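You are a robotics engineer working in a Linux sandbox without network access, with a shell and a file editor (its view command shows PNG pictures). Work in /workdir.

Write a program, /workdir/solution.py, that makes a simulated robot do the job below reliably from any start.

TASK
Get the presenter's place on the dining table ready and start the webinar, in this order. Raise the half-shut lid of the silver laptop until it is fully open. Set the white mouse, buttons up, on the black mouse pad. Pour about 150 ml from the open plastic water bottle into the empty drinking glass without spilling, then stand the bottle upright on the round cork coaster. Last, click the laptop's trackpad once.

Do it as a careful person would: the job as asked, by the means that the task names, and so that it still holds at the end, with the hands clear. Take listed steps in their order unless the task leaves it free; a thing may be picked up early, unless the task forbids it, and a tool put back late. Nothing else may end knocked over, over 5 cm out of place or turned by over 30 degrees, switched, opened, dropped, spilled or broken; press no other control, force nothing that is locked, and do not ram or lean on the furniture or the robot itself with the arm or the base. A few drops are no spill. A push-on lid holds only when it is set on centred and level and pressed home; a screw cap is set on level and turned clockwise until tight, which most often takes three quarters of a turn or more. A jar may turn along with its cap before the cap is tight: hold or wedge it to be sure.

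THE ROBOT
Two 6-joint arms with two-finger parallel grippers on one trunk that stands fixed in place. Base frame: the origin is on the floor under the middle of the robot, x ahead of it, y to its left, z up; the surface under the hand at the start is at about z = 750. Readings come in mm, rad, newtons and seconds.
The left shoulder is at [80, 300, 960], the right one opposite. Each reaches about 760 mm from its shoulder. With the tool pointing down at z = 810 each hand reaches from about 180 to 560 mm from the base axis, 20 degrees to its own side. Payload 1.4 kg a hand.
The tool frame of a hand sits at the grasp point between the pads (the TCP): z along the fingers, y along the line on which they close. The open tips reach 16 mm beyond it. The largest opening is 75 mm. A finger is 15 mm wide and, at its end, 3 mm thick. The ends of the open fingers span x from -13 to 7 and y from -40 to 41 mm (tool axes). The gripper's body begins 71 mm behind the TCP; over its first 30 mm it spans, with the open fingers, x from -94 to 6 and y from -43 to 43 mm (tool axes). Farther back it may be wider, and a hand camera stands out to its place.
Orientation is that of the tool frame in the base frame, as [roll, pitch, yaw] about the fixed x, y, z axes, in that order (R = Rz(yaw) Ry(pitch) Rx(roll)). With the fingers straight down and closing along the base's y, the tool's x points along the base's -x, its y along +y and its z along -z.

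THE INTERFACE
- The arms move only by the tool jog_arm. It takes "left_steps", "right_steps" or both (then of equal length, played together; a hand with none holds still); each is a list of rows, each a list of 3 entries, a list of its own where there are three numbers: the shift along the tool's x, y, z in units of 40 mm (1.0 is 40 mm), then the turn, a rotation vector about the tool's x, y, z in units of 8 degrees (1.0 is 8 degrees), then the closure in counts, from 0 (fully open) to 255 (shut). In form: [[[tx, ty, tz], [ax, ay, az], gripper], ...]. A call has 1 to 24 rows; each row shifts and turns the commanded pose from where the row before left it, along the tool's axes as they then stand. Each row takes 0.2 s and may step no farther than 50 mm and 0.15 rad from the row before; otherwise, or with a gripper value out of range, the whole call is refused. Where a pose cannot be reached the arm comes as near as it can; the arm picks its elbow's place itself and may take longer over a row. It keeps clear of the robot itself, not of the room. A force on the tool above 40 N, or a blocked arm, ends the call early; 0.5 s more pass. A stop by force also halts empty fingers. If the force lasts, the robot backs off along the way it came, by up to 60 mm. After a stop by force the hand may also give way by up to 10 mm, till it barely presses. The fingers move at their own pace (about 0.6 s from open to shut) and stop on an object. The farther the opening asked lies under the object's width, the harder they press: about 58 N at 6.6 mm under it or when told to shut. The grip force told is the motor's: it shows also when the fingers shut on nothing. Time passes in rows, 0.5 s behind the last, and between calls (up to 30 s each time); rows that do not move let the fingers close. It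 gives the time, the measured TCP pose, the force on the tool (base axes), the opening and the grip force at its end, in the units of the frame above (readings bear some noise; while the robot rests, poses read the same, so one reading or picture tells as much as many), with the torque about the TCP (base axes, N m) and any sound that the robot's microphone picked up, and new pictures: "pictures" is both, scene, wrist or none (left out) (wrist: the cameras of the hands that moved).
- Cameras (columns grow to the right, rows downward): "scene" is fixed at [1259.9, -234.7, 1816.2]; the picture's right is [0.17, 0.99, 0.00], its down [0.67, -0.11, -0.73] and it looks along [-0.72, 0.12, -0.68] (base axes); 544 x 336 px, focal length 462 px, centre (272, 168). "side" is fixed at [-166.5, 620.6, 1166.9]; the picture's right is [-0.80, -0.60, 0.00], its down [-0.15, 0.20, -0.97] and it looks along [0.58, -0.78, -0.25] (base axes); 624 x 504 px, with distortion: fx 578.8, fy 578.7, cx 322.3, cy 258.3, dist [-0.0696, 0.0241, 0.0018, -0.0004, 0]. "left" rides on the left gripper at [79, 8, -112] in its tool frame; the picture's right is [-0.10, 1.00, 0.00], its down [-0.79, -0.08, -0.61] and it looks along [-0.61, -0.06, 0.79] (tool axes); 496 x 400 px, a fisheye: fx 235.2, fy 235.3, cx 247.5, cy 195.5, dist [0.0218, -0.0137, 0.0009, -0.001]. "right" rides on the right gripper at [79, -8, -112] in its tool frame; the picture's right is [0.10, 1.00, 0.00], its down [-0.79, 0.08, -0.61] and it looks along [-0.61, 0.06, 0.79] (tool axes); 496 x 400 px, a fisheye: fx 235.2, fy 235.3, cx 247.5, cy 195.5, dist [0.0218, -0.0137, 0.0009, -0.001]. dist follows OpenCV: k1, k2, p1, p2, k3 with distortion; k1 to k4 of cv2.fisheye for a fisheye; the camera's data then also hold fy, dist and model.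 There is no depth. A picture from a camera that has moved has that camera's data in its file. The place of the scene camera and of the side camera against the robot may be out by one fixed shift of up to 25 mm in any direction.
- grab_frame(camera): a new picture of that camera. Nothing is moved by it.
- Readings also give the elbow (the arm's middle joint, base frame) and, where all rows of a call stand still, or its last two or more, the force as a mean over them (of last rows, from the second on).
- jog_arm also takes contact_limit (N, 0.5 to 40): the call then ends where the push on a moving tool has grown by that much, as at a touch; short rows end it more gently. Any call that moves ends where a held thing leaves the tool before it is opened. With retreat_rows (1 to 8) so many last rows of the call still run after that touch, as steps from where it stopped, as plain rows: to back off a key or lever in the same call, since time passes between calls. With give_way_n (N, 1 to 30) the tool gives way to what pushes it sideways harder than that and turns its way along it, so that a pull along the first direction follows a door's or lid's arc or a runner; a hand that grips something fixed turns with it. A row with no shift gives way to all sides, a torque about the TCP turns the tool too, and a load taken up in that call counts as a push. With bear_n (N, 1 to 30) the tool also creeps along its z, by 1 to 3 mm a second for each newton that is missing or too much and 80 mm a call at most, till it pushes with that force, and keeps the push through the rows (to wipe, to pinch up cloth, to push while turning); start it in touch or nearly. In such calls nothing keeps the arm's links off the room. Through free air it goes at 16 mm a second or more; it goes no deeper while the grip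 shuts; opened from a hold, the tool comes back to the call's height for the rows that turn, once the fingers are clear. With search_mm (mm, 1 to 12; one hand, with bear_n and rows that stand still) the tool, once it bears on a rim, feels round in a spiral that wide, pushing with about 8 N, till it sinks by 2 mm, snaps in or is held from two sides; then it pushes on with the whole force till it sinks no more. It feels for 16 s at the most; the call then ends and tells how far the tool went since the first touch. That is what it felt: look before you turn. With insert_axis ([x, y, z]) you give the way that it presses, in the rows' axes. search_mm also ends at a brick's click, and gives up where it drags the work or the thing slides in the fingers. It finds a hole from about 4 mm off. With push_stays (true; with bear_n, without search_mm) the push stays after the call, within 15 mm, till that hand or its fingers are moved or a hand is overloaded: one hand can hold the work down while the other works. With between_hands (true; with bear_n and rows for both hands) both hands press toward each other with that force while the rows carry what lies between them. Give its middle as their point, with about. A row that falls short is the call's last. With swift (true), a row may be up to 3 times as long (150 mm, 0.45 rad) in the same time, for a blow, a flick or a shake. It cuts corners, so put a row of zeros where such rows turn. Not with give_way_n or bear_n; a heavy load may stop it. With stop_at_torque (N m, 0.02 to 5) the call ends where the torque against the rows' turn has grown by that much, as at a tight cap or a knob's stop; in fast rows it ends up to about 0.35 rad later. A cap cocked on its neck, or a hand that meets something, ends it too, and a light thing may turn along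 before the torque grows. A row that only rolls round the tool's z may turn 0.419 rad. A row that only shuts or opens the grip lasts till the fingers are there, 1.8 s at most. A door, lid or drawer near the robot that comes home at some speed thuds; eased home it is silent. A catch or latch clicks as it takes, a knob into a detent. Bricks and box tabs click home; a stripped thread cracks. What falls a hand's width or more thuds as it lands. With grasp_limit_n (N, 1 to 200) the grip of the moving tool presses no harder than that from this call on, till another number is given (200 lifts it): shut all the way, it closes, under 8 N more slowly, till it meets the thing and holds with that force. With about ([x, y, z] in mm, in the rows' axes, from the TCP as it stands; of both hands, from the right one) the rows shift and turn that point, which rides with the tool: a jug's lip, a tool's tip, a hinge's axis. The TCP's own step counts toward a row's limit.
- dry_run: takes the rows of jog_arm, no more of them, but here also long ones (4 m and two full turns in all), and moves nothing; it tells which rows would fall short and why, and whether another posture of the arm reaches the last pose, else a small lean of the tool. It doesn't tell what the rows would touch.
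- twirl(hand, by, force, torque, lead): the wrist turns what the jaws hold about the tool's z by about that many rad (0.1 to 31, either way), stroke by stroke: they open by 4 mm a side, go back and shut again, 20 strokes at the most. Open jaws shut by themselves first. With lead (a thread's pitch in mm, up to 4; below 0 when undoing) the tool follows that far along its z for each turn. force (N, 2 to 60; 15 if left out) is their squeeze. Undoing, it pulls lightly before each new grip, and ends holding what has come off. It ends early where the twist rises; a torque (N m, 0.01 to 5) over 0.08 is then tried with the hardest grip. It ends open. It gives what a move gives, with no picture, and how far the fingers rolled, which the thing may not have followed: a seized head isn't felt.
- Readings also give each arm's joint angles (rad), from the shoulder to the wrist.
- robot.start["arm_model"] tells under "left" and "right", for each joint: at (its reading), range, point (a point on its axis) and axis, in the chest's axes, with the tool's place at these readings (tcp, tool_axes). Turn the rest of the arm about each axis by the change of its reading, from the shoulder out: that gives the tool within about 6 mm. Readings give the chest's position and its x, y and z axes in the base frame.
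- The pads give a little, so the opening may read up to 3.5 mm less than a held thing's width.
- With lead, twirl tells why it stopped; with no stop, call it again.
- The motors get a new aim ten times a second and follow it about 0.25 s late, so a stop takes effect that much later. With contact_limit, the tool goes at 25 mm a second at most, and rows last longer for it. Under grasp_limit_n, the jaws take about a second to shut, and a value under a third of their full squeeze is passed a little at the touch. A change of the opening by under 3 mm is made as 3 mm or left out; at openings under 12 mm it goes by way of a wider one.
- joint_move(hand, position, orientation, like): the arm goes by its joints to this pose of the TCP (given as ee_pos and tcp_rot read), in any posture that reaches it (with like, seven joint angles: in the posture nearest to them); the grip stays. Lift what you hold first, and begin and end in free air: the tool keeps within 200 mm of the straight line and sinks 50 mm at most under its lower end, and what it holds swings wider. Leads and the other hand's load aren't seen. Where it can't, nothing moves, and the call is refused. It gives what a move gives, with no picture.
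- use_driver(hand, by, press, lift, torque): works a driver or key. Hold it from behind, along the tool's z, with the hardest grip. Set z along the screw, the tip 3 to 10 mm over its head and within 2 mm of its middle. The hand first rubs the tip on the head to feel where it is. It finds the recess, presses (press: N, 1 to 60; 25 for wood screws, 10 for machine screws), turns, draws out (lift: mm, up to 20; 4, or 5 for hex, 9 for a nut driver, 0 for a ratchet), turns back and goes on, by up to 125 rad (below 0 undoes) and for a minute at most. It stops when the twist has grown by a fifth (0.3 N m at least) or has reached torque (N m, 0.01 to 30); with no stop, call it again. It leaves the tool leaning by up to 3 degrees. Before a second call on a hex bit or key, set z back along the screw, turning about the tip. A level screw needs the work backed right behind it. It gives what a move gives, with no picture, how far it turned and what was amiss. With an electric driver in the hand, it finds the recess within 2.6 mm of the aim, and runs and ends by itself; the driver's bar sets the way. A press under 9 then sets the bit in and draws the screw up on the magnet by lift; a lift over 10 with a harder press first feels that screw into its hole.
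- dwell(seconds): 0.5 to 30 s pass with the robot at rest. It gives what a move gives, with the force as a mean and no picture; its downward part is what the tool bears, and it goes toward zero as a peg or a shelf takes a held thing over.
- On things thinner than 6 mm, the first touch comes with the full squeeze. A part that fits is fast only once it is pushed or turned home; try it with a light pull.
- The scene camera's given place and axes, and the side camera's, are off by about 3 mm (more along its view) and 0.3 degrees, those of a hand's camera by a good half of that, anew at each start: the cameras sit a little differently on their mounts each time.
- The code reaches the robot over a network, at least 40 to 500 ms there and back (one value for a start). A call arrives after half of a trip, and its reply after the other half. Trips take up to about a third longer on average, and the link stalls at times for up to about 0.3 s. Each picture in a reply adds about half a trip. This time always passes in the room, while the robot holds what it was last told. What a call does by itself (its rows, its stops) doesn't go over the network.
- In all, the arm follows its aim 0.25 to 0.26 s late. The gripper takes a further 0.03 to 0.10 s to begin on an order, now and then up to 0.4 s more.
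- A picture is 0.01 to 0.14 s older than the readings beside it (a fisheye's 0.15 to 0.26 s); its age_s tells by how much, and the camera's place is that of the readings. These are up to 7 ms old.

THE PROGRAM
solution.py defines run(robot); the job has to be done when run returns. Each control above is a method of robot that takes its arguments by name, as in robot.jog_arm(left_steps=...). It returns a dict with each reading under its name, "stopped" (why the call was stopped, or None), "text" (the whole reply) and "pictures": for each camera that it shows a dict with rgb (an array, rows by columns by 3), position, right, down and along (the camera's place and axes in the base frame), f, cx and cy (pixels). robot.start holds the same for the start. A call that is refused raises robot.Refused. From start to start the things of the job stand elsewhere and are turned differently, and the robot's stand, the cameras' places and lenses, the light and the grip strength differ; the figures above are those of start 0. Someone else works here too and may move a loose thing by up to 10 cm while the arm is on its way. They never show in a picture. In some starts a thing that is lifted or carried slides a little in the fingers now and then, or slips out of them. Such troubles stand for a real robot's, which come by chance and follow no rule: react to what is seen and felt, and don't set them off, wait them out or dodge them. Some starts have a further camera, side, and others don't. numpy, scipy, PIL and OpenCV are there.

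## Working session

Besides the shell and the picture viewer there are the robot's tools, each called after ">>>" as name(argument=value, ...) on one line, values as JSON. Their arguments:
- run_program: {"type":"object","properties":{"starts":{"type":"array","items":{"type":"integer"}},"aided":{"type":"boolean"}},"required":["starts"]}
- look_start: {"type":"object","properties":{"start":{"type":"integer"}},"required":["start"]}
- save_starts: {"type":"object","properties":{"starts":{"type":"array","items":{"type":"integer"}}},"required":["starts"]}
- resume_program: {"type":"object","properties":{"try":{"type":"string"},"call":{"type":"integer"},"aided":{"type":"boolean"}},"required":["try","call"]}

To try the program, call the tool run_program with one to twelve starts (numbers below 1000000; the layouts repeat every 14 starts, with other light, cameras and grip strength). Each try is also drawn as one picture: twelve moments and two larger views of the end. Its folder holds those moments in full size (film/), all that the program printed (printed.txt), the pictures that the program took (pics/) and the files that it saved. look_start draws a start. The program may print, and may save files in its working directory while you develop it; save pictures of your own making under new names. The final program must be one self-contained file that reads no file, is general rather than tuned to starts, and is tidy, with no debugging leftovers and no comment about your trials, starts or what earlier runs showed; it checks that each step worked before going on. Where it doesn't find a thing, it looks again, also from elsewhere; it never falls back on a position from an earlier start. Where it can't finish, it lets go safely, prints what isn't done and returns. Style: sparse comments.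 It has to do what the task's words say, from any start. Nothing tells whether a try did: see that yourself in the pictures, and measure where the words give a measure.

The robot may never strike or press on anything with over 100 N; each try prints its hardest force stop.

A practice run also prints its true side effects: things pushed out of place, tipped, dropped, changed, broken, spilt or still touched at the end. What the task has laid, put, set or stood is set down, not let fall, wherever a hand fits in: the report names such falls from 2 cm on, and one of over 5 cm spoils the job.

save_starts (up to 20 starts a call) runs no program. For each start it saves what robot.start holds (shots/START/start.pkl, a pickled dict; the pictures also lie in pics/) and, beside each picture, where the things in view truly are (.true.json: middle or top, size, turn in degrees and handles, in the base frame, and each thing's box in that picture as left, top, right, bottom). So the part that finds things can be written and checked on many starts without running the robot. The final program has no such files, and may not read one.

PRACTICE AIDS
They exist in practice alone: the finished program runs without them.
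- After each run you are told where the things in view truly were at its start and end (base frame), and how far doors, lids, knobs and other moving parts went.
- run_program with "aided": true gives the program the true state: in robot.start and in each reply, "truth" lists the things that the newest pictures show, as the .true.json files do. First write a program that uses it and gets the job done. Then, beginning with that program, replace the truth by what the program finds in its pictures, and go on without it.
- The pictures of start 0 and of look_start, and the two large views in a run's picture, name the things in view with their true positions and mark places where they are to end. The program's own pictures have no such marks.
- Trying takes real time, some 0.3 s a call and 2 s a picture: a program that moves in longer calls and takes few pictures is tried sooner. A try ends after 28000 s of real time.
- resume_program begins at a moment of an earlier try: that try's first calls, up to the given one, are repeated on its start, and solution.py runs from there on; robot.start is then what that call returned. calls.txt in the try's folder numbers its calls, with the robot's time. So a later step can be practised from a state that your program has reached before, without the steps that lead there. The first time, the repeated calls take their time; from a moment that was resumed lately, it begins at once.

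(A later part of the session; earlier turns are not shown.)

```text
truly, at the end (base frame, mm): laptop lid middle [589.0, 61.0, 869.0], turned to 106.8 degrees (shut 0.0, open 105.0); computer mouse middle [370.0, 233.0, 768.0], turned -104.0 degrees; mouse pad middle [374.0, 252.0, 762.0], turned 0.0 degrees; water bottle middle [319.0, -257.0, 862.0], turned 13.0 degrees; drinking glass middle [355.0, -73.0, 805.0], turned 137.0 degrees; cork coaster middle [315.0, -258.0, 753.0], turned -8.0 degrees; trackpad middle [701.0, 257.0, 766.0], slid to -0.0 (shut 0.0, open 1.0); left mouse button middle [398.0, 242.0, 771.0], slid to -0.0 (shut 0.0, open 1.0); right mouse button middle [391.0, 211.0, 771.0], slid to -0.0 (shut 0.0, open 1.0); delete key middle [522.0, 195.0, 765.0], slid to -0.0 (shut 0.0, open 2.0); enter key middle [543.0, 227.0, 765.0], slid to -0.0 (shut 0.0, open 2.0); right arrow key middle [556.0, 264.0, 765.0], slid to -0.0 (shut 0.0, open 2.0); right bracket key middle [544.0, 204.0, 765.0], slid to -0.0 (shut 0.0, open 2.0); right shift key middle [557.0, 241.0, 765.0], slid to -0.0 (shut 0.0, open 2.0); down arrow key middle [573.0, 254.0, 765.0], slid to -0.0 (shut 0.0, open 2.0); left bracket key middle [561.0, 195.0, 765.0], slid to -0.0 (shut 0.0, open 2.0)
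truly, parts that move: laptop lid turns from 0 (shut) to 105 (open) degrees: 44.8 at the start, 44.8 to 106.8 on the way, 106.8 at the end; trackpad slides from 0 (shut) to 1 (open) mm: -0 at the start, -0 to 1 on the way, -0 at the end; backslash key slides from 0 (shut) to 2 (open) mm: -0 at the start, -0 to -0 on the way, -0 at the end; right arrow key slides from 0 (shut) to 2 (open) mm: -0 at the start, -0 to -0 on the way, -0 at the end; enter key slides from 0 (shut) to 2 (open) mm: -0 at the start, -0 to -0 on the way, -0 at the end; right shift key slides from 0 (shut) to 2 (open) mm: -0 at the start, -0 to -0 on the way, -0 at the end; right bracket key slides from 0 (shut) to 2 (open) mm: -0 at the start, -0 to -0 on the way, -0 at the end; down arrow key slides from 0 (shut) to 2 (open) mm: -0 at the start, -0 to -0 on the way, -0 at the end
Trying anew to stand the bottle on the coaster: the coaster has moved
Trying anew to stand the bottle on the coaster: the bottle is not over its place
All done, with about 147 ml in the glass.

start 126: the program ran to its end; ended at 370 s after 285 calls; force stops 0; side effects: none; picture: runs/038_start126/film.png
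truly, at the start (base frame, mm): laptop lid middle [596.0, 61.0, 847.0], turned to 44.8 degrees (shut 0.0, open 105.0); computer mouse middle [275.0, -55.0, 764.0], turned -47.0 degrees; mouse pad middle [324.0, 152.0, 762.0], turned 0.0 degrees; water bottle middle [566.0, -298.0, 856.0], turned -83.0 degrees; drinking glass middle [282.0, -175.0, 805.0], turned 102.0 degrees; cork coaster middle [371.0, -409.0, 753.0], turned -109.0 degrees; trackpad middle [651.0, 159.0, 765.0], slid to -0.0 (shut 0.0, open 1.0); enter key middle [493.0, 128.0, 764.0], slid to -0.0 (shut 0.0, open 2.0); backslash key middle [478.0, 115.0, 764.0], slid to -0.0 (shut 0.0, open 2.0); lid middle [550.0, -450.0, 756.0], turned 0.0 degrees; right bracket key middle [495.0, 105.0, 764.0], slid to -0.0 (shut 0.0, open 2.0); delete key middle [473.0, 95.0, 764.0], slid to -0.0 (shut 0.0, open 2.0); quote key middle [516.0, 115.0, 764.0], slid to -0.0 (shut 0.0, open 2.0); power key middle [460.0, 83.0, 764.0], slid to -0.0 (shut 0.0, open 2.0); left bracket key middle [511.0, 96.0, 764.0], slid to -0.0 (shut 0.0, open 2.0); equals key middle [494.0, 84.0, 764.0], slid to -0.0 (shut 0.0, open 2.0)
truly, at the end (base frame, mm): laptop lid middle [539.0, -40.0, 869.0], turned to 107.3 degrees (shut 0.0, open 105.0); computer mouse middle [319.0, 132.0, 768.0], turned -75.0 degrees; mouse pad middle [324.0, 152.0, 762.0], turned 0.0 degrees; water bottle middle [371.0, -411.0, 862.0], turned -53.0 degrees; drinking glass middle [282.0, -175.0, 805.0], turned 102.0 degrees; cork coaster middle [371.0, -409.0, 753.0], turned -109.0 degrees; trackpad middle [651.0, 157.0, 766.0], slid to -0.0 (shut 0.0, open 1.0); left mouse button middle [340.0, 153.0, 771.0], slid to -0.0 (shut 0.0, open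 1.0); right mouse button middle [348.0, 123.0, 771.0], slid to -0.0 (shut 0.0, open 1.0); right arrow key middle [506.0, 164.0, 765.0], slid to -0.0 (shut 0.0, open 2.0); backslash key middle [477.0, 114.0, 765.0], slid to -0.0 (shut 0.0, open 2.0); enter key middle [493.0, 127.0, 765.0], slid to -0.0 (shut 0.0, open 2.0); right shift key middle [507.0, 141.0, 765.0], slid to -0.0 (shut 0.0, open 2.0); delete key middle [472.0, 95.0, 765.0], slid to -0.0 (shut 0.0, open 2.0); power key middle [460.0, 82.0, 765.0], slid to -0.0 (shut 0.0, open 2.0); down arrow key middle [523.0, 154.0, 765.0], slid to -0.0 (shut 0.0, open 2.0)
truly, parts that move: laptop lid turns from 0 (shut) to 105 (open) degrees: 44.8 at the start, 44.8 to 107.3 on the way, 107.3 at the end; trackpad slides from 0 (shut) to 1 (open) mm: -0 at the start, -0 to 1 on the way, -0 at the end; enter key slides from 0 (shut) to 2 (open) mm: -0 at the start, -0 to -0 on the way, -0 at the end; backslash key slides from 0 (shut) to 2 (open) mm: -0 at the start, -0 to -0 on the way, -0 at the end; right bracket key slides from 0 (shut) to 2 (open) mm: -0 at the start, -0 to -0 on the way, -0 at the end; delete key slides from 0 (shut) to 2 (open) mm: -0 at the start, -0 to -0 on the way, -0 at the end; quote key slides from 0 (shut) to 2 (open) mm: -0 at the start, -0 to -0 on the way, -0 at the end; power key slides from 0 (shut) to 2 (open) mm: -0 at the start, -0 to -0 on the way, -0 at the end
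All done, with about 148 ml in the glass.

start 127: the program ran to its end; ended at 416 s after 329 calls; force stops 0; side effects: none; picture: runs/038_start127/film.png
truly, at the start (base frame, mm): laptop lid middle [626.0, 288.0, 847.0], turned to 44.8 degrees (shut 0.0, open 105.0); computer mouse middle [474.0, -14.0, 764.0], turned 156.0 degrees; mouse pad middle [370.0, 160.0, 762.0], turned 45.0 degrees; water bottle middle [735.0, 30.0, 856.0], turned 84.0 degrees; drinking glass middle [614.0, -158.0, 805.0], turned 171.0 degrees; cork coaster middle [758.0, -232.0, 753.0], turned 105.0 degrees; trackpad middle [596.0, 396.0, 765.0], slid to -0.0 (shut 0.0, open 1.0); right arrow key middle [489.0, 298.0, 764.0], slid to -0.0 (shut 0.0, open 2.0); right shift key middle [505.0, 282.0, 764.0], slid to -0.0 (shut 0.0, open 2.0); down arrow key middle [507.0, 303.0, 764.0], slid to -0.0 (shut 0.0, open 2.0); enter key middle [506.0, 262.0, 764.0], slid to -0.0 (shut 0.0, open 2.0); backslash key middle [504.0, 242.0, 764.0], slid to -0.0 (shut 0.0, open 2.0); up arrow key middle [526.0, 308.0, 764.0], slid to -0.0 (shut 0.0, open 2.0); delete key middle [514.0, 225.0, 764.0], slid to -0.0 (shut 0.0, open 2.0); right bracket key middle [523.0, 247.0, 764.0], slid to -0.0 (shut 0.0, open 2.0); quote key middle [531.0, 270.0, 764.0], slid to -0.0 (shut 0.0, open 2.0)
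truly, at the end (base frame, mm): laptop lid middle [656.0, 178.0, 870.0], turned to 106.4 degrees (shut 0.0, open 105.0); computer mouse middle [374.0, 145.0, 768.0], turned 135.0 degrees; mouse pad middle [370.0, 160.0, 762.0], turned 45.0 degrees; water bottle middle [754.0, -234.0, 862.0], turned 69.0 degrees; drinking glass middle [614.0, -158.0, 805.0], turned 171.0 degrees; cork coaster middle [758.0, -232.0, 753.0], turned 105.0 degrees; trackpad middle [597.0, 395.0, 766.0], slid to -0.0 (shut 0.0, open 1.0); right mouse button middle [345.0, 138.0, 771.0], slid to -0.0 (shut 0.0, open 1.0); left mouse button middle [368.0, 116.0, 771.0], slid to -0.0 (shut 0.0, open 1.0); right arrow key middle [490.0, 297.0, 765.0], slid to -0.0 (shut 0.0, open 2.0); down arrow key middle [508.0, 302.0, 765.0], slid to -0.0 (shut 0.0, open 2.0); right shift key middle [506.0, 281.0, 765.0], slid to -0.0 (shut 0.0, open 2.0); enter key middle [507.0, 261.0, 765.0], slid to -0.0 (shut 0.0, open 2.0); backslash key middle [505.0, 241.0, 765.0], slid to -0.0 (shut 0.0, open 2.0); up arrow key middle [527.0, 307.0, 765.0], slid to -0.0 (shut 0.0, open 2.0); delete key middle [515.0, 224.0, 765.0], slid to -0.0 (shut 0.0, open 2.0)
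truly, parts that move: laptop lid turns from 0 (shut) to 105 (open) degrees: 44.8 at the start, 44.8 to 106.4 on the way, 106.4 at the end; trackpad slides from 0 (shut) to 1 (open) mm: -0 at the start, -0 to 1 on the way, -0 at the end; right arrow key slides from 0 (shut) to 2 (open) mm: -0 at the start, -0 to -0 on the way, -0 at the end; right shift key slides from 0 (shut) to 2 (open) mm: -0 at the start, -0 to -0 on the way, -0 at the end; down arrow key slides from 0 (shut) to 2 (open) mm: -0 at the start, -0 to -0 on the way, -0 at the end; enter key slides from 0 (shut) to 2 (open) mm: -0 at the start, -0 to -0 on the way, -0 at the end; backslash key slides from 0 (shut) to 2 (open) mm: -0 at the start, -0 to -0 on the way, -0 at the end; up arrow key slides from 0 (shut) to 2 (open) mm: -0 at the start, -0 to -0 on the way, -0 at the end
Trying anew to stand the bottle on the coaster: the bottle is not over its place
All done, with about 151 ml in the glass.

start 128: the program ran to its end; ended at 357 s after 306 calls; force stops 0; side effects: none; picture: runs/038_start128/film.png
truly, at the start (base frame, mm): laptop lid middle [546.0, 161.0, 847.0], turned to 44.8 degrees (shut 0.0, open 105.0); computer mouse middle [240.0, 8.0, 764.0], turned 126.0 degrees; mouse pad middle [274.0, 252.0, 762.0], turned 0.0 degrees; water bottle middle [451.0, -99.0, 856.0], turned 70.0 degrees; drinking glass middle [242.0, -152.0, 805.0], turned -115.0 degrees; cork coaster middle [348.0, -339.0, 753.0], turned 43.0 degrees; trackpad middle [601.0, 259.0, 765.0], slid to -0.0 (shut 0.0, open 1.0); lid middle [500.0, -350.0, 756.0], turned 0.0 degrees; backslash key middle [428.0, 215.0, 764.0], slid to -0.0 (shut 0.0, open 2.0); right arrow key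 middle [456.0, 265.0, 764.0], slid to -0.0 (shut 0.0, open 2.0); enter key middle [443.0, 228.0, 764.0], slid to -0.0 (shut 0.0, open 2.0); right shift key middle [457.0, 242.0, 764.0], slid to -0.0 (shut 0.0, open 2.0); down arrow key middle [473.0, 255.0, 764.0], slid to -0.0 (shut 0.0, open 2.0); quote key middle [466.0, 215.0, 764.0], slid to -0.0 (shut 0.0, open 2.0); up arrow key middle [489.0, 246.0, 764.0], slid to -0.0 (shut 0.0, open 2.0); slash key middle [484.0, 227.0, 764.0], slid to -0.0 (shut 0.0, open 2.0)
truly, at the end (base frame, mm): laptop lid middle [489.0, 60.0, 869.0], turned to 107.4 degrees (shut 0.0, open 105.0); computer mouse middle [274.0, 236.0, 768.0], turned 105.0 degrees; mouse pad middle [274.0, 252.0, 762.0], turned 0.0 degrees; water bottle middle [349.0, -339.0, 862.0], turned 14.0 degrees; drinking glass middle [242.0, -152.0, 805.0], turned -115.0 degrees; cork coaster middle [348.0, -339.0, 753.0], turned 43.0 degrees; trackpad middle [601.0, 257.0, 766.0], slid to -0.0 (shut 0.0, open 1.0); right mouse button middle [245.0, 245.0, 771.0], slid to -0.0 (shut 0.0, open 1.0); left mouse button middle [253.0, 215.0, 771.0], slid to -0.0 (shut 0.0, open 1.0); backslash key middle [427.0, 214.0, 765.0], slid to -0.0 (shut 0.0, open 2.0); power key middle [410.0, 182.0, 765.0], slid to -0.0 (shut 0.0, open 2.0); right arrow key middle [456.0, 264.0, 765.0], slid to -0.0 (shut 0.0, open 2.0); delete key middle [422.0, 195.0, 765.0], slid to -0.0 (shut 0.0, open 2.0); enter key middle [443.0, 227.0, 765.0], slid to -0.0 (shut 0.0, open 2.0); right shift key middle [457.0, 241.0, 765.0], slid to -0.0 (shut 0.0, open 2.0); right bracket key middle [444.0, 204.0, 765.0], slid to -0.0 (shut 0.0, open 2.0)
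truly, parts that move: laptop lid turns from 0 (shut) to 105 (open) degrees: 44.8 at the start, 44.8 to 107.4 on the way, 107.4 at the end; trackpad slides from 0 (shut) to 1 (open) mm: -0 at the start, -0 to 1 on the way, -0 at the end; backslash key slides from 0 (shut) to 2 (open) mm: -0 at the start, -0 to -0 on the way, -0 at the end; right arrow key slides from 0 (shut) to 2 (open) mm: -0 at the start, -0 to -0 on the way, -0 at the end; enter key slides from 0 (shut) to 2 (open) mm: -0 at the start, -0 to -0 on the way, -0 at the end; right shift key slides from 0 (shut) to 2 (open) mm: -0 at the start, -0 to -0 on the way, -0 at the end; down arrow key slides from 0 (shut) to 2 (open) mm: -0 at the start, -0 to -0 on the way, -0 at the end; quote key slides from 0 (shut) to 2 (open) mm: -0 at the start, -0 to -0 on the way, -0 at the end
All done, with about 148 ml in the glass.

start 129: the program ran to its end; ended at 373 s after 315 calls; force stops 0; side effects: none; picture: runs/038_start129/film.png
truly, at the start (base frame, mm): laptop lid middle [596.0, 111.0, 846.0], turned to 44.4 degrees (shut 0.0, open 105.0); computer mouse middle [271.0, -9.0, 764.0], turned 160.0 degrees; mouse pad middle [324.0, 202.0, 762.0], turned 0.0 degrees; water bottle middle [470.0, -98.0, 856.0], turned 155.0 degrees; drinking glass middle [464.0, -214.0, 805.0], turned -171.0 degrees; cork coaster middle [412.0, -329.0, 753.0], turned 5.0 degrees; trackpad middle [651.0, 209.0, 765.0], slid to -0.0 (shut 0.0, open 1.0); right arrow key middle [506.0, 215.0, 764.0], slid to -0.0 (shut 0.0, open 2.0); right shift key middle [507.0, 192.0, 764.0], slid to -0.0 (shut 0.0, open 2.0); enter key middle [493.0, 178.0, 764.0], slid to -0.0 (shut 0.0, open 2.0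); down arrow key middle [523.0, 205.0, 764.0], slid to -0.0 (shut 0.0, open 2.0); backslash key middle [478.0, 165.0, 764.0], slid to -0.0 (shut 0.0, open 2.0); delete key middle [473.0, 145.0, 764.0], slid to -0.0 (shut 0.0, open 2.0); right bracket key middle [495.0, 155.0, 764.0], slid to -0.0 (shut 0.0, open 2.0); up arrow key middle [539.0, 196.0, 764.0], slid to -0.0 (shut 0.0, open 2.0); quote key middle [516.0, 165.0, 764.0], slid to -0.0 (shut 0.0, open 2.0)
truly, at the end (base frame, mm): laptop lid middle [538.0, 9.0, 869.0], turned to 107.8 degrees (shut 0.0, open 105.0); computer mouse middle [322.0, 186.0, 768.0], turned -74.0 degrees; mouse pad middle [324.0, 202.0, 762.0], turned 0.0 degrees; water bottle middle [417.0, -331.0, 862.0], turned -156.0 degrees; drinking glass middle [464.0, -214.0, 805.0], turned -171.0 degrees; cork coaster middle [412.0, -329.0, 753.0], turned 5.0 degrees; trackpad middle [651.0, 207.0, 766.0], slid to -0.0 (shut 0.0, open 1.0); left mouse button middle [343.0, 208.0, 771.0], slid to -0.0 (shut 0.0, open 1.0); right mouse button middle [351.0, 178.0, 771.0], slid to -0.0 (shut 0.0, open 1.0); backslash key middle [477.0, 164.0, 765.0], slid to -0.0 (shut 0.0, open 2.0); enter key middle [493.0, 177.0, 765.0], slid to -0.0 (shut 0.0, open 2.0); power key middle [460.0, 132.0, 765.0], slid to -0.0 (shut 0.0, open 2.0); delete key middle [472.0, 145.0, 765.0], slid to -0.0 (shut 0.0, open 2.0); right shift key middle [507.0, 191.0, 765.0], slid to -0.0 (shut 0.0, open 2.0); right bracket key middle [494.0, 154.0, 765.0], slid to -0.0 (shut 0.0, open 2.0); louder key middle [477.0, 122.0, 765.0], slid to -0.0 (shut 0.0, open 2.0)
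truly, parts that move: laptop lid turns from 0 (shut) to 105 (open) degrees: 44.4 at the start, 44.4 to 107.8 on the way, 107.8 at the end; trackpad slides from 0 (shut) to 1 (open) mm: -0 at the start, -0 to 1 on the way, -0 at the end; right arrow key slides from 0 (shut) to 2 (open) mm: -0 at the start, -0 to -0 on the way, -0 at the end; right shift key slides from 0 (shut) to 2 (open) mm: -0 at the start, -0 to -0 on the way, -0 at the end; enter key slides from 0 (shut) to 2 (open) mm: -0 at the start, -0 to -0 on the way, -0 at the end; down arrow key slides from 0 (shut) to 2 (open) mm: -0 at the start, -0 to -0 on the way, -0 at the end; backslash key slides from 0 (shut) to 2 (open) mm: -0 at the start, -0 to -0 on the way, -0 at the end; delete key slides from 0 (shut) to 2 (open) mm: -0 at the start, -0 to -0 on the way, -0 at the end
All done, with about 148 ml in the glass.

start 130: the program ran to its end; ended at 390 s after 310 calls; force stops 0; side effects: none; picture: runs/038_start130/film.png
truly, at the start (base frame, mm): laptop lid middle [646.0, 111.0, 847.0], turned to 44.8 degrees (shut 0.0, open 105.0); computer mouse middle [326.0, -26.0, 764.0], turned -59.0 degrees; mouse pad middle [374.0, 202.0, 762.0], turned 0.0 degrees; water bottle middle [532.0, -190.0, 856.0], turned 126.0 degrees; drinking glass middle [340.0, -179.0, 805.0], turned 161.0 degrees; cork coaster middle [349.0, -312.0, 753.0], turned 30.0 degrees; trackpad middle [701.0, 209.0, 765.0], slid to -0.0 (shut 0.0, open 1.0); right arrow key middle [556.0, 215.0, 764.0], slid to -0.0 (shut 0.0, open 2.0); enter key middle [543.0, 178.0, 764.0], slid to -0.0 (shut 0.0, open 2.0); right shift key middle [557.0, 192.0, 764.0], slid to -0.0 (shut 0.0, open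 2.0); delete key middle [523.0, 145.0, 764.0], slid to -0.0 (shut 0.0, open 2.0); down arrow key middle [573.0, 205.0, 764.0], slid to -0.0 (shut 0.0, open 2.0); quote key middle [566.0, 165.0, 764.0], slid to -0.0 (shut 0.0, open 2.0); up arrow key middle [589.0, 196.0, 764.0], slid to -0.0 (shut 0.0, open 2.0); lid middle [600.0, -400.0, 756.0], turned 0.0 degrees; slash key middle [584.0, 177.0, 764.0], slid to -0.0 (shut 0.0, open 2.0)
truly, at the end (base frame, mm): laptop lid middle [588.0, 9.0, 869.0], turned to 107.9 degrees (shut 0.0, open 105.0); computer mouse middle [369.0, 184.0, 768.0], turned 104.0 degrees; mouse pad middle [374.0, 202.0, 762.0], turned 0.0 degrees; water bottle middle [354.0, -313.0, 862.0], turned 135.0 degrees; drinking glass middle [340.0, -179.0, 805.0], turned 161.0 degrees; cork coaster middle [349.0, -312.0, 753.0], turned 30.0 degrees; trackpad middle [701.0, 207.0, 766.0], slid to -0.0 (shut 0.0, open 1.0); right mouse button middle [341.0, 193.0, 771.0], slid to -0.0 (shut 0.0, open 1.0); left mouse button middle [348.0, 162.0, 771.0], slid to -0.0 (shut 0.0, open 1.0); right arrow key middle [556.0, 213.0, 765.0], slid to -0.0 (shut 0.0, open 2.0); delete key middle [522.0, 144.0, 765.0], slid to -0.0 (shut 0.0, open 2.0); enter key middle [543.0, 176.0, 765.0], slid to -0.0 (shut 0.0, open 2.0); right shift key middle [557.0, 191.0, 765.0], slid to -0.0 (shut 0.0, open 2.0); right bracket key middle [544.0, 154.0, 765.0], slid to -0.0 (shut 0.0, open 2.0); down arrow key middle [572.0, 204.0, 765.0], slid to -0.0 (shut 0.0, open 2.0)
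truly, parts that move: laptop lid turns from 0 (shut) to 105 (open) degrees: 44.8 at the start, 44.8 to 107.9 on the way, 107.9 at the end; trackpad slides from 0 (shut) to 1 (open) mm: -0 at the start, -0 to 1 on the way, -0 at the end; right arrow key slides from 0 (shut) to 2 (open) mm: -0 at the start, -0 to -0 on the way, -0 at the end; enter key slides from 0 (shut) to 2 (open) mm: -0 at the start, -0 to -0 on the way, -0 at the end; right shift key slides from 0 (shut) to 2 (open) mm: -0 at the start, -0 to -0 on the way, -0 at the end; delete key slides from 0 (shut) to 2 (open) mm: -0 at the start, -0 to -0 on the way, -0 at the end; down arrow key slides from 0 (shut) to 2 (open) mm: -0 at the start, -0 to -0 on the way, -0 at the end; quote key slides from 0 (shut) to 2 (open) mm: -0 at the start, -0 to -0 on the way, -0 at the end
All done, with about 151 ml in the glass.

start 131: the program ran to its end; ended at 456 s after 299 calls; force stops 0; side effects: none; picture: runs/038_start131/film.png
truly, at the start (base frame, mm): laptop lid middle [646.0, 111.0, 847.0], turned to 44.8 degrees (shut 0.0, open 105.0); computer mouse middle [334.0, -76.0, 764.0], turned 81.0 degrees; mouse pad middle [374.0, 202.0, 762.0], turned 0.0 degrees; water bottle middle [526.0, -135.0, 856.0], turned -86.0 degrees; drinking glass middle [353.0, -187.0, 805.0], turned -109.0 degrees; cork coaster middle [422.0, -397.0, 753.0], turned 100.0 degrees; trackpad middle [701.0, 209.0, 765.0], slid to -0.0 (shut 0.0, open 1.0); right arrow key middle [556.0, 215.0, 764.0], slid to -0.0 (shut 0.0, open 2.0); delete key middle [523.0, 145.0, 764.0], slid to -0.0 (shut 0.0, open 2.0); power key middle [510.0, 133.0, 764.0], slid to -0.0 (shut 0.0, open 2.0); lid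 middle [600.0, -400.0, 756.0], turned 0.0 degrees; left mouse button middle [306.0, -87.0, 767.0], slid to -0.0 (shut 0.0, open 1.0); mouse wheel middle [309.0, -72.0, 768.0], turned to 0.0 degrees (shut 0.0, open 360.0); right mouse button middle [311.0, -56.0, 767.0], slid to -0.0 (shut 0.0, open 1.0); laptop middle [667.0, 149.0, 758.0], turned 151.0 degrees; slide clicker middle [600.0, -550.0, 759.0], turned 0.0 degrees
truly, at the end (base frame, mm): laptop lid middle [588.0, 9.0, 869.0], turned to 107.7 degrees (shut 0.0, open 105.0); computer mouse middle [366.0, 182.0, 768.0], turned 90.0 degrees; mouse pad middle [374.0, 202.0, 762.0], turned 0.0 degrees; water bottle middle [422.0, -397.0, 862.0], turned -111.0 degrees; drinking glass middle [353.0, -187.0, 805.0], turned -109.0 degrees; cork coaster middle [422.0, -397.0, 753.0], turned 100.0 degrees; trackpad middle [701.0, 207.0, 766.0], slid to -0.0 (shut 0.0, open 1.0); right mouse button middle [341.0, 197.0, 771.0], slid to -0.0 (shut 0.0, open 1.0); left mouse button middle [340.0, 166.0, 771.0], slid to -0.0 (shut 0.0, open 1.0); power key middle [510.0, 132.0, 765.0], slid to -0.0 (shut 0.0, open 2.0); delete key middle [522.0, 144.0, 765.0], slid to -0.0 (shut 0.0, open 2.0); louder key middle [527.0, 122.0, 765.0], slid to -0.0 (shut 0.0, open 2.0); equals key middle [543.0, 132.0, 765.0], slid to -0.0 (shut 0.0, open 2.0)
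truly, parts that move: laptop lid turns from 0 (shut) to 105 (open) degrees: 44.8 at the start, 44.8 to 107.7 on the way, 107.7 at the end; trackpad slides from 0 (shut) to 1 (open) mm: -0 at the start, -0 to 1 on the way, -0 at the end; right arrow key slides from 0 (shut) to 2 (open) mm: -0 at the start, -0 to -0 on the way, -0 at the end; delete key slides from 0 (shut) to 2 (open) mm: -0 at the start, -0 to -0 on the way, -0 at the end; power key slides from 0 (shut) to 2 (open) mm: -0 at the start, -0 to -0 on the way, -0 at the end; left mouse button slides from 0 (shut) to 1 (open) mm: -0 at the start, -0 to -0 on the way, -0 at the end; mouse wheel turns from 0 (shut) to 360 (open) degrees: 0 at the start, 0 to 0 on the way, 0 at the end; right mouse button slides from 0 (shut) to 1 (open) mm: -0 at the start, -0 to -0 on the way, -0 at the end
All done, with about 154 ml in the glass.

start 132: the program ran to its end; ended at 373 s after 302 calls; force stops 0; side effects: none; picture: runs/038_start132/film.png
truly, at the start (base frame, mm): laptop lid middle [596.0, 61.0, 847.0], turned to 44.8 degrees (shut 0.0, open 105.0); computer mouse middle [275.0, -92.0, 764.0], turned 54.0 degrees; mouse pad middle [324.0, 152.0, 762.0], turned 0.0 degrees; water bottle middle [556.0, -306.0, 856.0], turned 162.0 degrees; drinking glass middle [425.0, -151.0, 805.0], turned -88.0 degrees; cork coaster middle [310.0, -366.0, 753.0], turned -179.0 degrees; trackpad middle [651.0, 159.0, 765.0], slid to -0.0 (shut 0.0, open 1.0); right arrow key middle [506.0, 165.0, 764.0], slid to -0.0 (shut 0.0, open 2.0); down arrow key middle [523.0, 155.0, 764.0], slid to -0.0 (shut 0.0, open 2.0); right shift key middle [507.0, 142.0, 764.0], slid to -0.0 (shut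 0.0, open 2.0); enter key middle [493.0, 128.0, 764.0], slid to -0.0 (shut 0.0, open 2.0); backslash key middle [478.0, 115.0, 764.0], slid to -0.0 (shut 0.0, open 2.0); up arrow key middle [539.0, 146.0, 764.0], slid to -0.0 (shut 0.0, open 2.0); lid middle [550.0, -450.0, 756.0], turned 0.0 degrees; right bracket key middle [495.0, 105.0, 764.0], slid to -0.0 (shut 0.0, open 2.0); delete key middle [473.0, 95.0, 764.0], slid to -0.0 (shut 0.0, open 2.0)
truly, at the end (base frame, mm): laptop lid middle [539.0, -40.0, 869.0], turned to 107.5 degrees (shut 0.0, open 105.0); computer mouse middle [318.0, 133.0, 768.0], turned 105.0 degrees; mouse pad middle [324.0, 152.0, 762.0], turned 0.0 degrees; water bottle middle [311.0, -365.0, 862.0], turned 96.0 degrees; drinking glass middle [425.0, -151.0, 805.0], turned -88.0 degrees; cork coaster middle [310.0, -366.0, 753.0], turned -179.0 degrees; trackpad middle [651.0, 157.0, 766.0], slid to -0.0 (shut 0.0, open 1.0); right mouse button middle [289.0, 141.0, 771.0], slid to -0.0 (shut 0.0, open 1.0); mouse wheel middle [293.0, 126.0, 772.0], turned to 0.0 degrees (shut 0.0, open 360.0); left mouse button middle [297.0, 111.0, 771.0], slid to -0.0 (shut 0.0, open 1.0); right arrow key middle [506.0, 164.0, 765.0], slid to -0.0 (shut 0.0, open 2.0); backslash key middle [477.0, 113.0, 765.0], slid to -0.0 (shut 0.0, open 2.0); enter key middle [493.0, 127.0, 765.0], slid to -0.0 (shut 0.0, open 2.0); right shift key middle [507.0, 141.0, 765.0], slid to -0.0 (shut 0.0, open 2.0); delete key middle [472.0, 94.0, 765.0], slid to -0.0 (shut 0.0, open 2.0); down arrow key middle [523.0, 154.0, 765.0], slid to -0.0 (shut 0.0, open 2.0)
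truly, parts that move: laptop lid turns from 0 (shut) to 105 (open) degrees: 44.8 at the start, 44.8 to 107.5 on the way, 107.5 at the end; trackpad slides from 0 (shut) to 1 (open) mm: -0 at the start, -0 to 1 on the way, -0 at the end; right arrow key slides from 0 (shut) to 2 (open) mm: -0 at the start, -0 to -0 on the way, -0 at the end; down arrow key slides from 0 (shut) to 2 (open) mm: -0 at the start, -0 to -0 on the way, -0 at the end; right shift key slides from 0 (shut) to 2 (open) mm: -0 at the start, -0 to -0 on the way, -0 at the end; enter key slides from 0 (shut) to 2 (open) mm: -0 at the start, -0 to -0 on the way, -0 at the end; backslash key slides from 0 (shut) to 2 (open) mm: -0 at the start, -0 to -0 on the way, -0 at the end; up arrow key slides from 0 (shut) to 2 (open) mm: -0 at the start, -0 to -0 on the way, -0 at the end
Trying anew to stand the bottle on the coaster: the bottle is not over its place
All done, with about 151 ml in the glass.

start 133: the program ran to its end; ended at 406 s after 291 calls; force stops 0; side effects: none; picture: runs/038_start133/film.png
truly, at the start (base frame, mm): laptop lid middle [646.0, 161.0, 847.0], turned to 44.8 degrees (shut 0.0, open 105.0); computer mouse middle [383.0, 31.0, 764.0], turned 98.0 degrees; mouse pad middle [374.0, 252.0, 762.0], turned 0.0 degrees; water bottle middle [586.0, -198.0, 856.0], turned -85.0 degrees; drinking glass middle [465.0, -70.0, 805.0], turned 8.0 degrees; cork coaster middle [379.0, -219.0, 753.0], turned 177.0 degrees; trackpad middle [701.0, 259.0, 765.0], slid to -0.0 (shut 0.0, open 1.0); backslash key middle [528.0, 215.0, 764.0], slid to -0.0 (shut 0.0, open 2.0); enter key middle [543.0, 228.0, 764.0], slid to -0.0 (shut 0.0, open 2.0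); right arrow key middle [556.0, 265.0, 764.0], slid to -0.0 (shut 0.0, open 2.0); right shift key middle [557.0, 242.0, 764.0], slid to -0.0 (shut 0.0, open 2.0); down arrow key middle [573.0, 255.0, 764.0], slid to -0.0 (shut 0.0, open 2.0); quote key middle [566.0, 215.0, 764.0], slid to -0.0 (shut 0.0, open 2.0); up arrow key middle [589.0, 246.0, 764.0], slid to -0.0 (shut 0.0, open 2.0); slash key middle [584.0, 227.0, 764.0], slid to -0.0 (shut 0.0, open 2.0); lid middle [600.0, -350.0, 756.0], turned 0.0 degrees
truly, at the end (base frame, mm): laptop lid middle [588.0, 59.0, 869.0], turned to 107.9 degrees (shut 0.0, open 105.0); computer mouse middle [367.0, 235.0, 768.0], turned 90.0 degrees; mouse pad middle [374.0, 252.0, 762.0], turned 0.0 degrees; water bottle middle [383.0, -221.0, 862.0], turned -42.0 degrees; drinking glass middle [465.0, -70.0, 805.0], turned 8.0 degrees; cork coaster middle [379.0, -219.0, 753.0], turned 177.0 degrees; trackpad middle [701.0, 257.0, 766.0], slid to -0.0 (shut 0.0, open 1.0); right mouse button middle [341.0, 251.0, 771.0], slid to -0.0 (shut 0.0, open 1.0); left mouse button middle [341.0, 220.0, 771.0], slid to -0.0 (shut 0.0, open 1.0); power key middle [510.0, 182.0, 765.0], slid to -0.0 (shut 0.0, open 2.0); backslash key middle [527.0, 213.0, 765.0], slid to -0.0 (shut 0.0, open 2.0); delete key middle [522.0, 194.0, 765.0], slid to -0.0 (shut 0.0, open 2.0); enter key middle [543.0, 226.0, 765.0], slid to -0.0 (shut 0.0, open 2.0); right arrow key middle [556.0, 263.0, 765.0], slid to -0.0 (shut 0.0, open 2.0); right shift key middle [557.0, 241.0, 765.0], slid to -0.0 (shut 0.0, open 2.0); right bracket key middle [544.0, 204.0, 765.0], slid to -0.0 (shut 0.0, open 2.0)
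truly, parts that move: laptop lid turns from 0 (shut) to 105 (open) degrees: 44.8 at the start, 44.8 to 107.9 on the way, 107.9 at the end; trackpad slides from 0 (shut) to 1 (open) mm: -0 at the start, -0 to 1 on the way, -0 at the end; backslash key slides from 0 (shut) to 2 (open) mm: -0 at the start, -0 to -0 on the way, -0 at the end; enter key slides from 0 (shut) to 2 (open) mm: -0 at the start, -0 to -0 on the way, -0 at the end; right arrow key slides from 0 (shut) to 2 (open) mm: -0 at the start, -0 to -0 on the way, -0 at the end; right shift key slides from 0 (shut) to 2 (open) mm: -0 at the start, -0 to -0 on the way, -0 at the end; down arrow key slides from 0 (shut) to 2 (open) mm: -0 at the start, -0 to -0 on the way, -0 at the end; quote key slides from 0 (shut) to 2 (open) mm: -0 at the start, -0 to -0 on the way, -0 at the end
All done, with about 151 ml in the glass.
```

```bash
cd /workdir && export OMP_NUM_THREADS=1 OPENBLAS_NUM_THREADS=1 && mkdir -p bak/038 && cp src/* bak/038/ && cat dev/verify.py && python3 dev/verify.py '038_*'
```

```text
# per run: the glass in the last gauge picture (red ring: 150 ml), the glass in a later picture, the screen at the end
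exec(open('/workdir/dev/gauge.py').read().split("if __name__")[0])
ims=[];L150=np.interp(150,millilitres(LEVELS),LEVELS)
for run in sorted(os.path.basename(p) for a in sys.argv[1:] for p in glob.glob('runs/'+a)):
    P=pours(run) if os.path.exists(f'runs/{run}/notes.pkl') else []
    tiles=[]
    if P:
        V,glass=P[-1];a=strip(V,glass,[L150]*len(V),[len(V)-1],0.8)[0];a[:18]=0;tiles.append(label(a,run[9:]))
    else: tiles.append(label(np.zeros((207,120,3),np.uint8),run[9:]))
    f=cv2.imread(sorted(glob.glob(f'runs/{run}/film/*.png'))[-1]);log=pickle.load(open(f'runs/{run}/log.pkl','rb'))
    v=View(log[0][2]['pictures']['scene']);v.rgb=cv2.resize(f,(v.w,v.h))[:,:,::-1]
    L=laptop_from(truth(int(run.split('start')[1])%14)['laptop lid']);h=tiles[0].shape[0]
    a,b=np.meshgrid(np.linspace(-1,1,130)*185,np.linspace(250,0,h//2));ax=L.lid_axes(np.radians(107))
    uv=v.project(L.hinge-a[...,None]*ax[:,0]+b[...,None]*ax[:,1]).astype(np.float32)
    top=cv2.remap(bgr(v),uv,None,cv2.INTER_CUBIC)
    low=cv2.resize(upright(v,glass+[0,0,55],(160,130),1),(130,h-h//2)) if P else np.zeros((h-h//2,130,3),np.uint8)
    ims.append(np.hstack(tiles+[np.vstack([top,low])]))
while len(ims)%min(len(ims),6): ims.append(0*ims[0])
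n=min(len(ims),6);cv2.imwrite('view/a.png',np.vstack([np.hstack(ims[k:k+n]) for k in range(0,len(ims),n)]))
```

View /workdir/view/a.png

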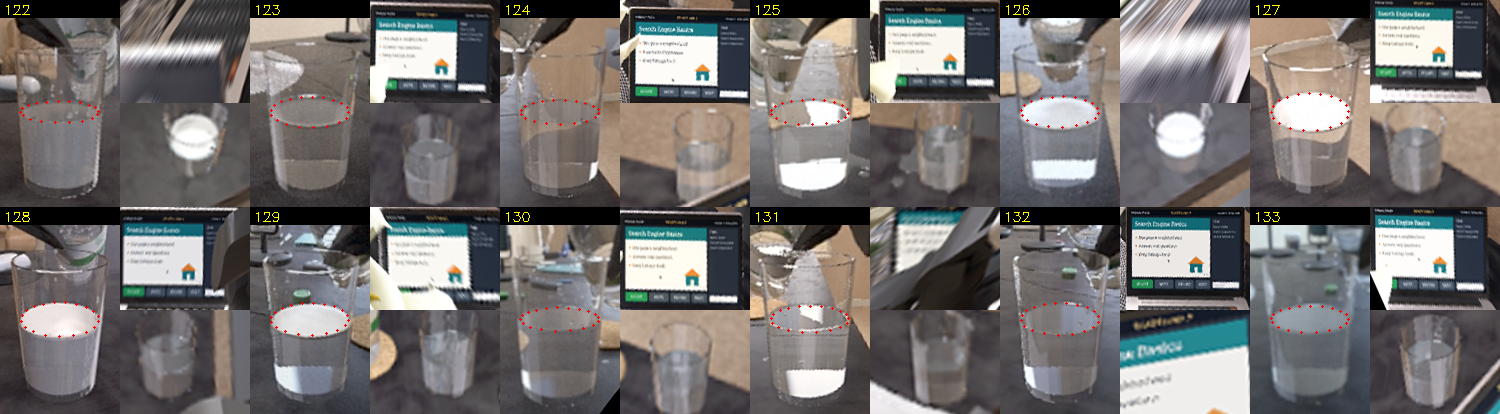

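```bash
cd /workdir && cat src/rig.py
```

```text
STILL = [0.0, 0.0, 0.0]
SERVO_STIFFNESS = np.array([80.0, 80, 80, 10, 10, 10])


class Trouble(Exception):
    """A step that could not be done."""


    """Something moved or slipped, so the step has to be planned anew."""


class Rig:
    """Moves the arms in true coordinates, making up for their errors."""

    def __init__(self, robot):
        self.robot, self.read = robot, robot.start
        self.cal = Calibration({hand: self.motors(hand) for hand in SIDE})
        self.aim = {hand: self.told(hand) for hand in SIDE}
        self.grip = dict.fromkeys(SIDE, 0)
        self.load = dict.fromkeys(SIDE, 0.0)
        self.adrift = set(SIDE)
        self.slack = {name: np.zeros(6) for name in self.read["pictures"]}

    def told(self, hand):
        return np.array(self.read[hand + "_ee_pos"]), Rotation.from_euler("xyz", self.read[hand + "_tcp_rot"]).as_matrix()

    def motors(self, hand):
        return from_reading(hand, self.read[hand + "_joint angles"])

    def pose(self, hand):
        p0, R0 = fk(hand, self.motors(hand))
        p, R = self.cal.arm[hand].pose(self.motors(hand), self.load[hand], self.slack[hand])
        return p + self.told(hand)[0] - p0, R

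    def joints(self, hand):
        return ik(hand, *self.pose(hand))[0]

    def gap(self, hand):
        return self.read[hand + "_finger_gap"]

    def wrap(self, name, pic):
        if name in SIDE:
            return View(pic, name, self.motors(name), self.load[name], self.gap(name))
        return View(pic)

    def snap(self, name):
        view = self.wrap(name, self.robot.grab_frame(camera=name)["pictures"][name])
        view.slack = self.slack[name]
        self.cal.place(view)
        return view

    def look(self, name):
        """A new picture; that of a hand also tells where the hand truly is."""
        view = self.snap(name)
        if view.hand:
            view.slack = np.zeros(6)
            self.cal.register(view)
            self.slack[name] = view.slack
        return view

    def jog(self, hand, poses, rest=0, **options):
        """Sends the motors' poses as rows; gives why the call stopped, or None."""
        self.anchor(hand)
        rows, (p0, R0) = [], self.aim[hand]
        for p, R in poses:
            rows.append([(R0.T @ (p - p0) / 40).tolist(), (logm(R0.T @ R) / np.radians(8)).tolist(), self.grip[hand]])
            p0, R0 = p, R
        rows += [[STILL, STILL, self.grip[hand]]] * rest
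        try:
            self.read = self.robot.jog_arm(**{hand + "_steps": rows}, **options)
            stopped = "the arm fell short" if "out of reach" in self.read["text"] else self.read["stopped"]
        except self.robot.Refused as reason:
            stopped = str(reason)
        self.aim[hand] = p0, R0
        if stopped:
            self.aim[hand] = fk(hand, self.command(hand, self.joints(hand)))
            self.adrift.add(hand)
        return stopped

    def anchor(self, hand):
        """After a stop the robot's own aim is unknown; a joint move on the spot sets it anew."""
        if hand in self.adrift:
            p, R = self.aim[hand]
            with contextlib.suppress(self.robot.Refused):
                self.read = self.robot.joint_move(hand=hand, position=p.tolist(), like=to_reading(hand, self.motors(hand)),
                                                  orientation=Rotation.from_matrix(R).as_euler("xyz").tolist())
                self.adrift.discard(hand)

    def command(self, hand, q):
        arm = self.cal.arm[hand]
        p, R = fk(hand, q)
        q = ik(hand, p - arm.shift(), R)[0]
        return np.clip(q - arm.bend(q, self.load[hand]) - self.slack[hand] - self.load[hand] * droop(hand, q), Q_LO, Q_HI)

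    def trim(self, hand, q):
        return ik(hand, *self.aim[hand])[0] - self.command(hand, q)

    def lag(self, hand):
        return ik(hand, *self.told(hand))[0] - ik(hand, *self.aim[hand])[0]

    def weigh(self, hand):
        """The load in kg, by how far the soft joints hang below their aim."""
        by_kg = droop(hand, self.motors(hand))
        return by_kg @ self.lag(hand) / (by_kg @ by_kg)

    def glide(self, hand, path, speed=170.0, turn=0.55, ease=False, keep_trim=False, rest=1):
        """Follows a path of true joint angles at so many mm and rad a second."""
        path = densify(path)
        P, R = fk(hand, path)
        took = np.maximum(np.linalg.norm(np.diff(P, axis=0), axis=1) / speed, np.abs(np.diff(path, axis=0)).max(1) / (1.3 * turn))
        took = np.maximum(took, np.linalg.norm(logm(np.swapaxes(R[:-1], 1, 2) @ R[1:]), axis=1) / turn)
        clock = np.r_[0, np.cumsum(took + 1e-9)]
        trim = self.trim(hand, path[0])
        rows = max(int(np.ceil(clock[-1] / 0.2 * (1.5 if ease else 1))), 2 if ease else 1, int(np.abs(trim).max() / 0.02) + 1)
        calls = int(np.ceil(rows / (24 - rest)))
        for k in range(calls):
            s = np.linspace(0, 1, int(np.ceil(rows / calls)) + 1)[1:]
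            s = (k + (s * s * (3 - 2 * s) if ease else s)) / calls
            Q = np.stack([np.interp(s * clock[-1], clock, c) for c in path.T], -1)
            Q = [self.command(hand, q) + trim * (1 if keep_trim else 1 - t) for q, t in zip(Q, s)]
            stopped = self.jog(hand, zip(*fk(hand, np.clip(Q, Q_LO, Q_HI))), rest if k == calls - 1 else 0)
            if stopped:
                break
        return stopped

    def settle(self, hand, p, R, tolerance=1.2, tries=4):
        """Nudges the aim till the tool truly is at the pose; friction holds the joints back."""
        goal = ik(hand, p, R)[0]
        for _ in range(tries):
            here, axes = self.pose(hand)
            if np.linalg.norm(here - p) + 60 * np.linalg.norm(logm(axes.T @ R)) < tolerance + 0.5:
                break
            q = ik(hand, *self.aim[hand])[0] + 0.85 * np.clip(goal - self.joints(hand), -0.03, 0.03)
            if self.jog(hand, [fk(hand, np.clip(q, Q_LO, Q_HI))], 1):
                break
        return np.linalg.norm(self.pose(hand)[0] - p)

    def fingers(self, hand, opening, **options):
        self.grip[hand] = int(np.clip(255 * (1 - opening / 75), 0, 255))
        self.jog(hand, [], 3, **options)
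        return self.gap(hand)


def droop(hand, q):
    return (gravity_torque(hand, q, 1.0) - gravity_torque(hand, q, 0.0)) / SERVO_STIFFNESS


def densify(path, step=0.03):
    path = np.asarray(path, float)
    parts = [np.linspace(a, b, int(np.abs(b - a).max() / step) + 2)[1:] for a, b in zip(path[:-1], path[1:])]
    return np.concatenate([path[:1]] + parts)


def straight(hand, start, end, step=10.0):
    """Joint angles along a straight move between two poses, and their least distance to a limit."""
    turn = logm(start[1].T @ end[1])
    s = np.linspace(0, 1, int(max(np.linalg.norm(end[0] - start[0]), 150 * np.linalg.norm(turn)) / step) + 2)[:, None]
    q, margin = ik(hand, start[0] + s * (end[0] - start[0]), start[1] @ expm(s * turn))
    return q, margin.min()
```

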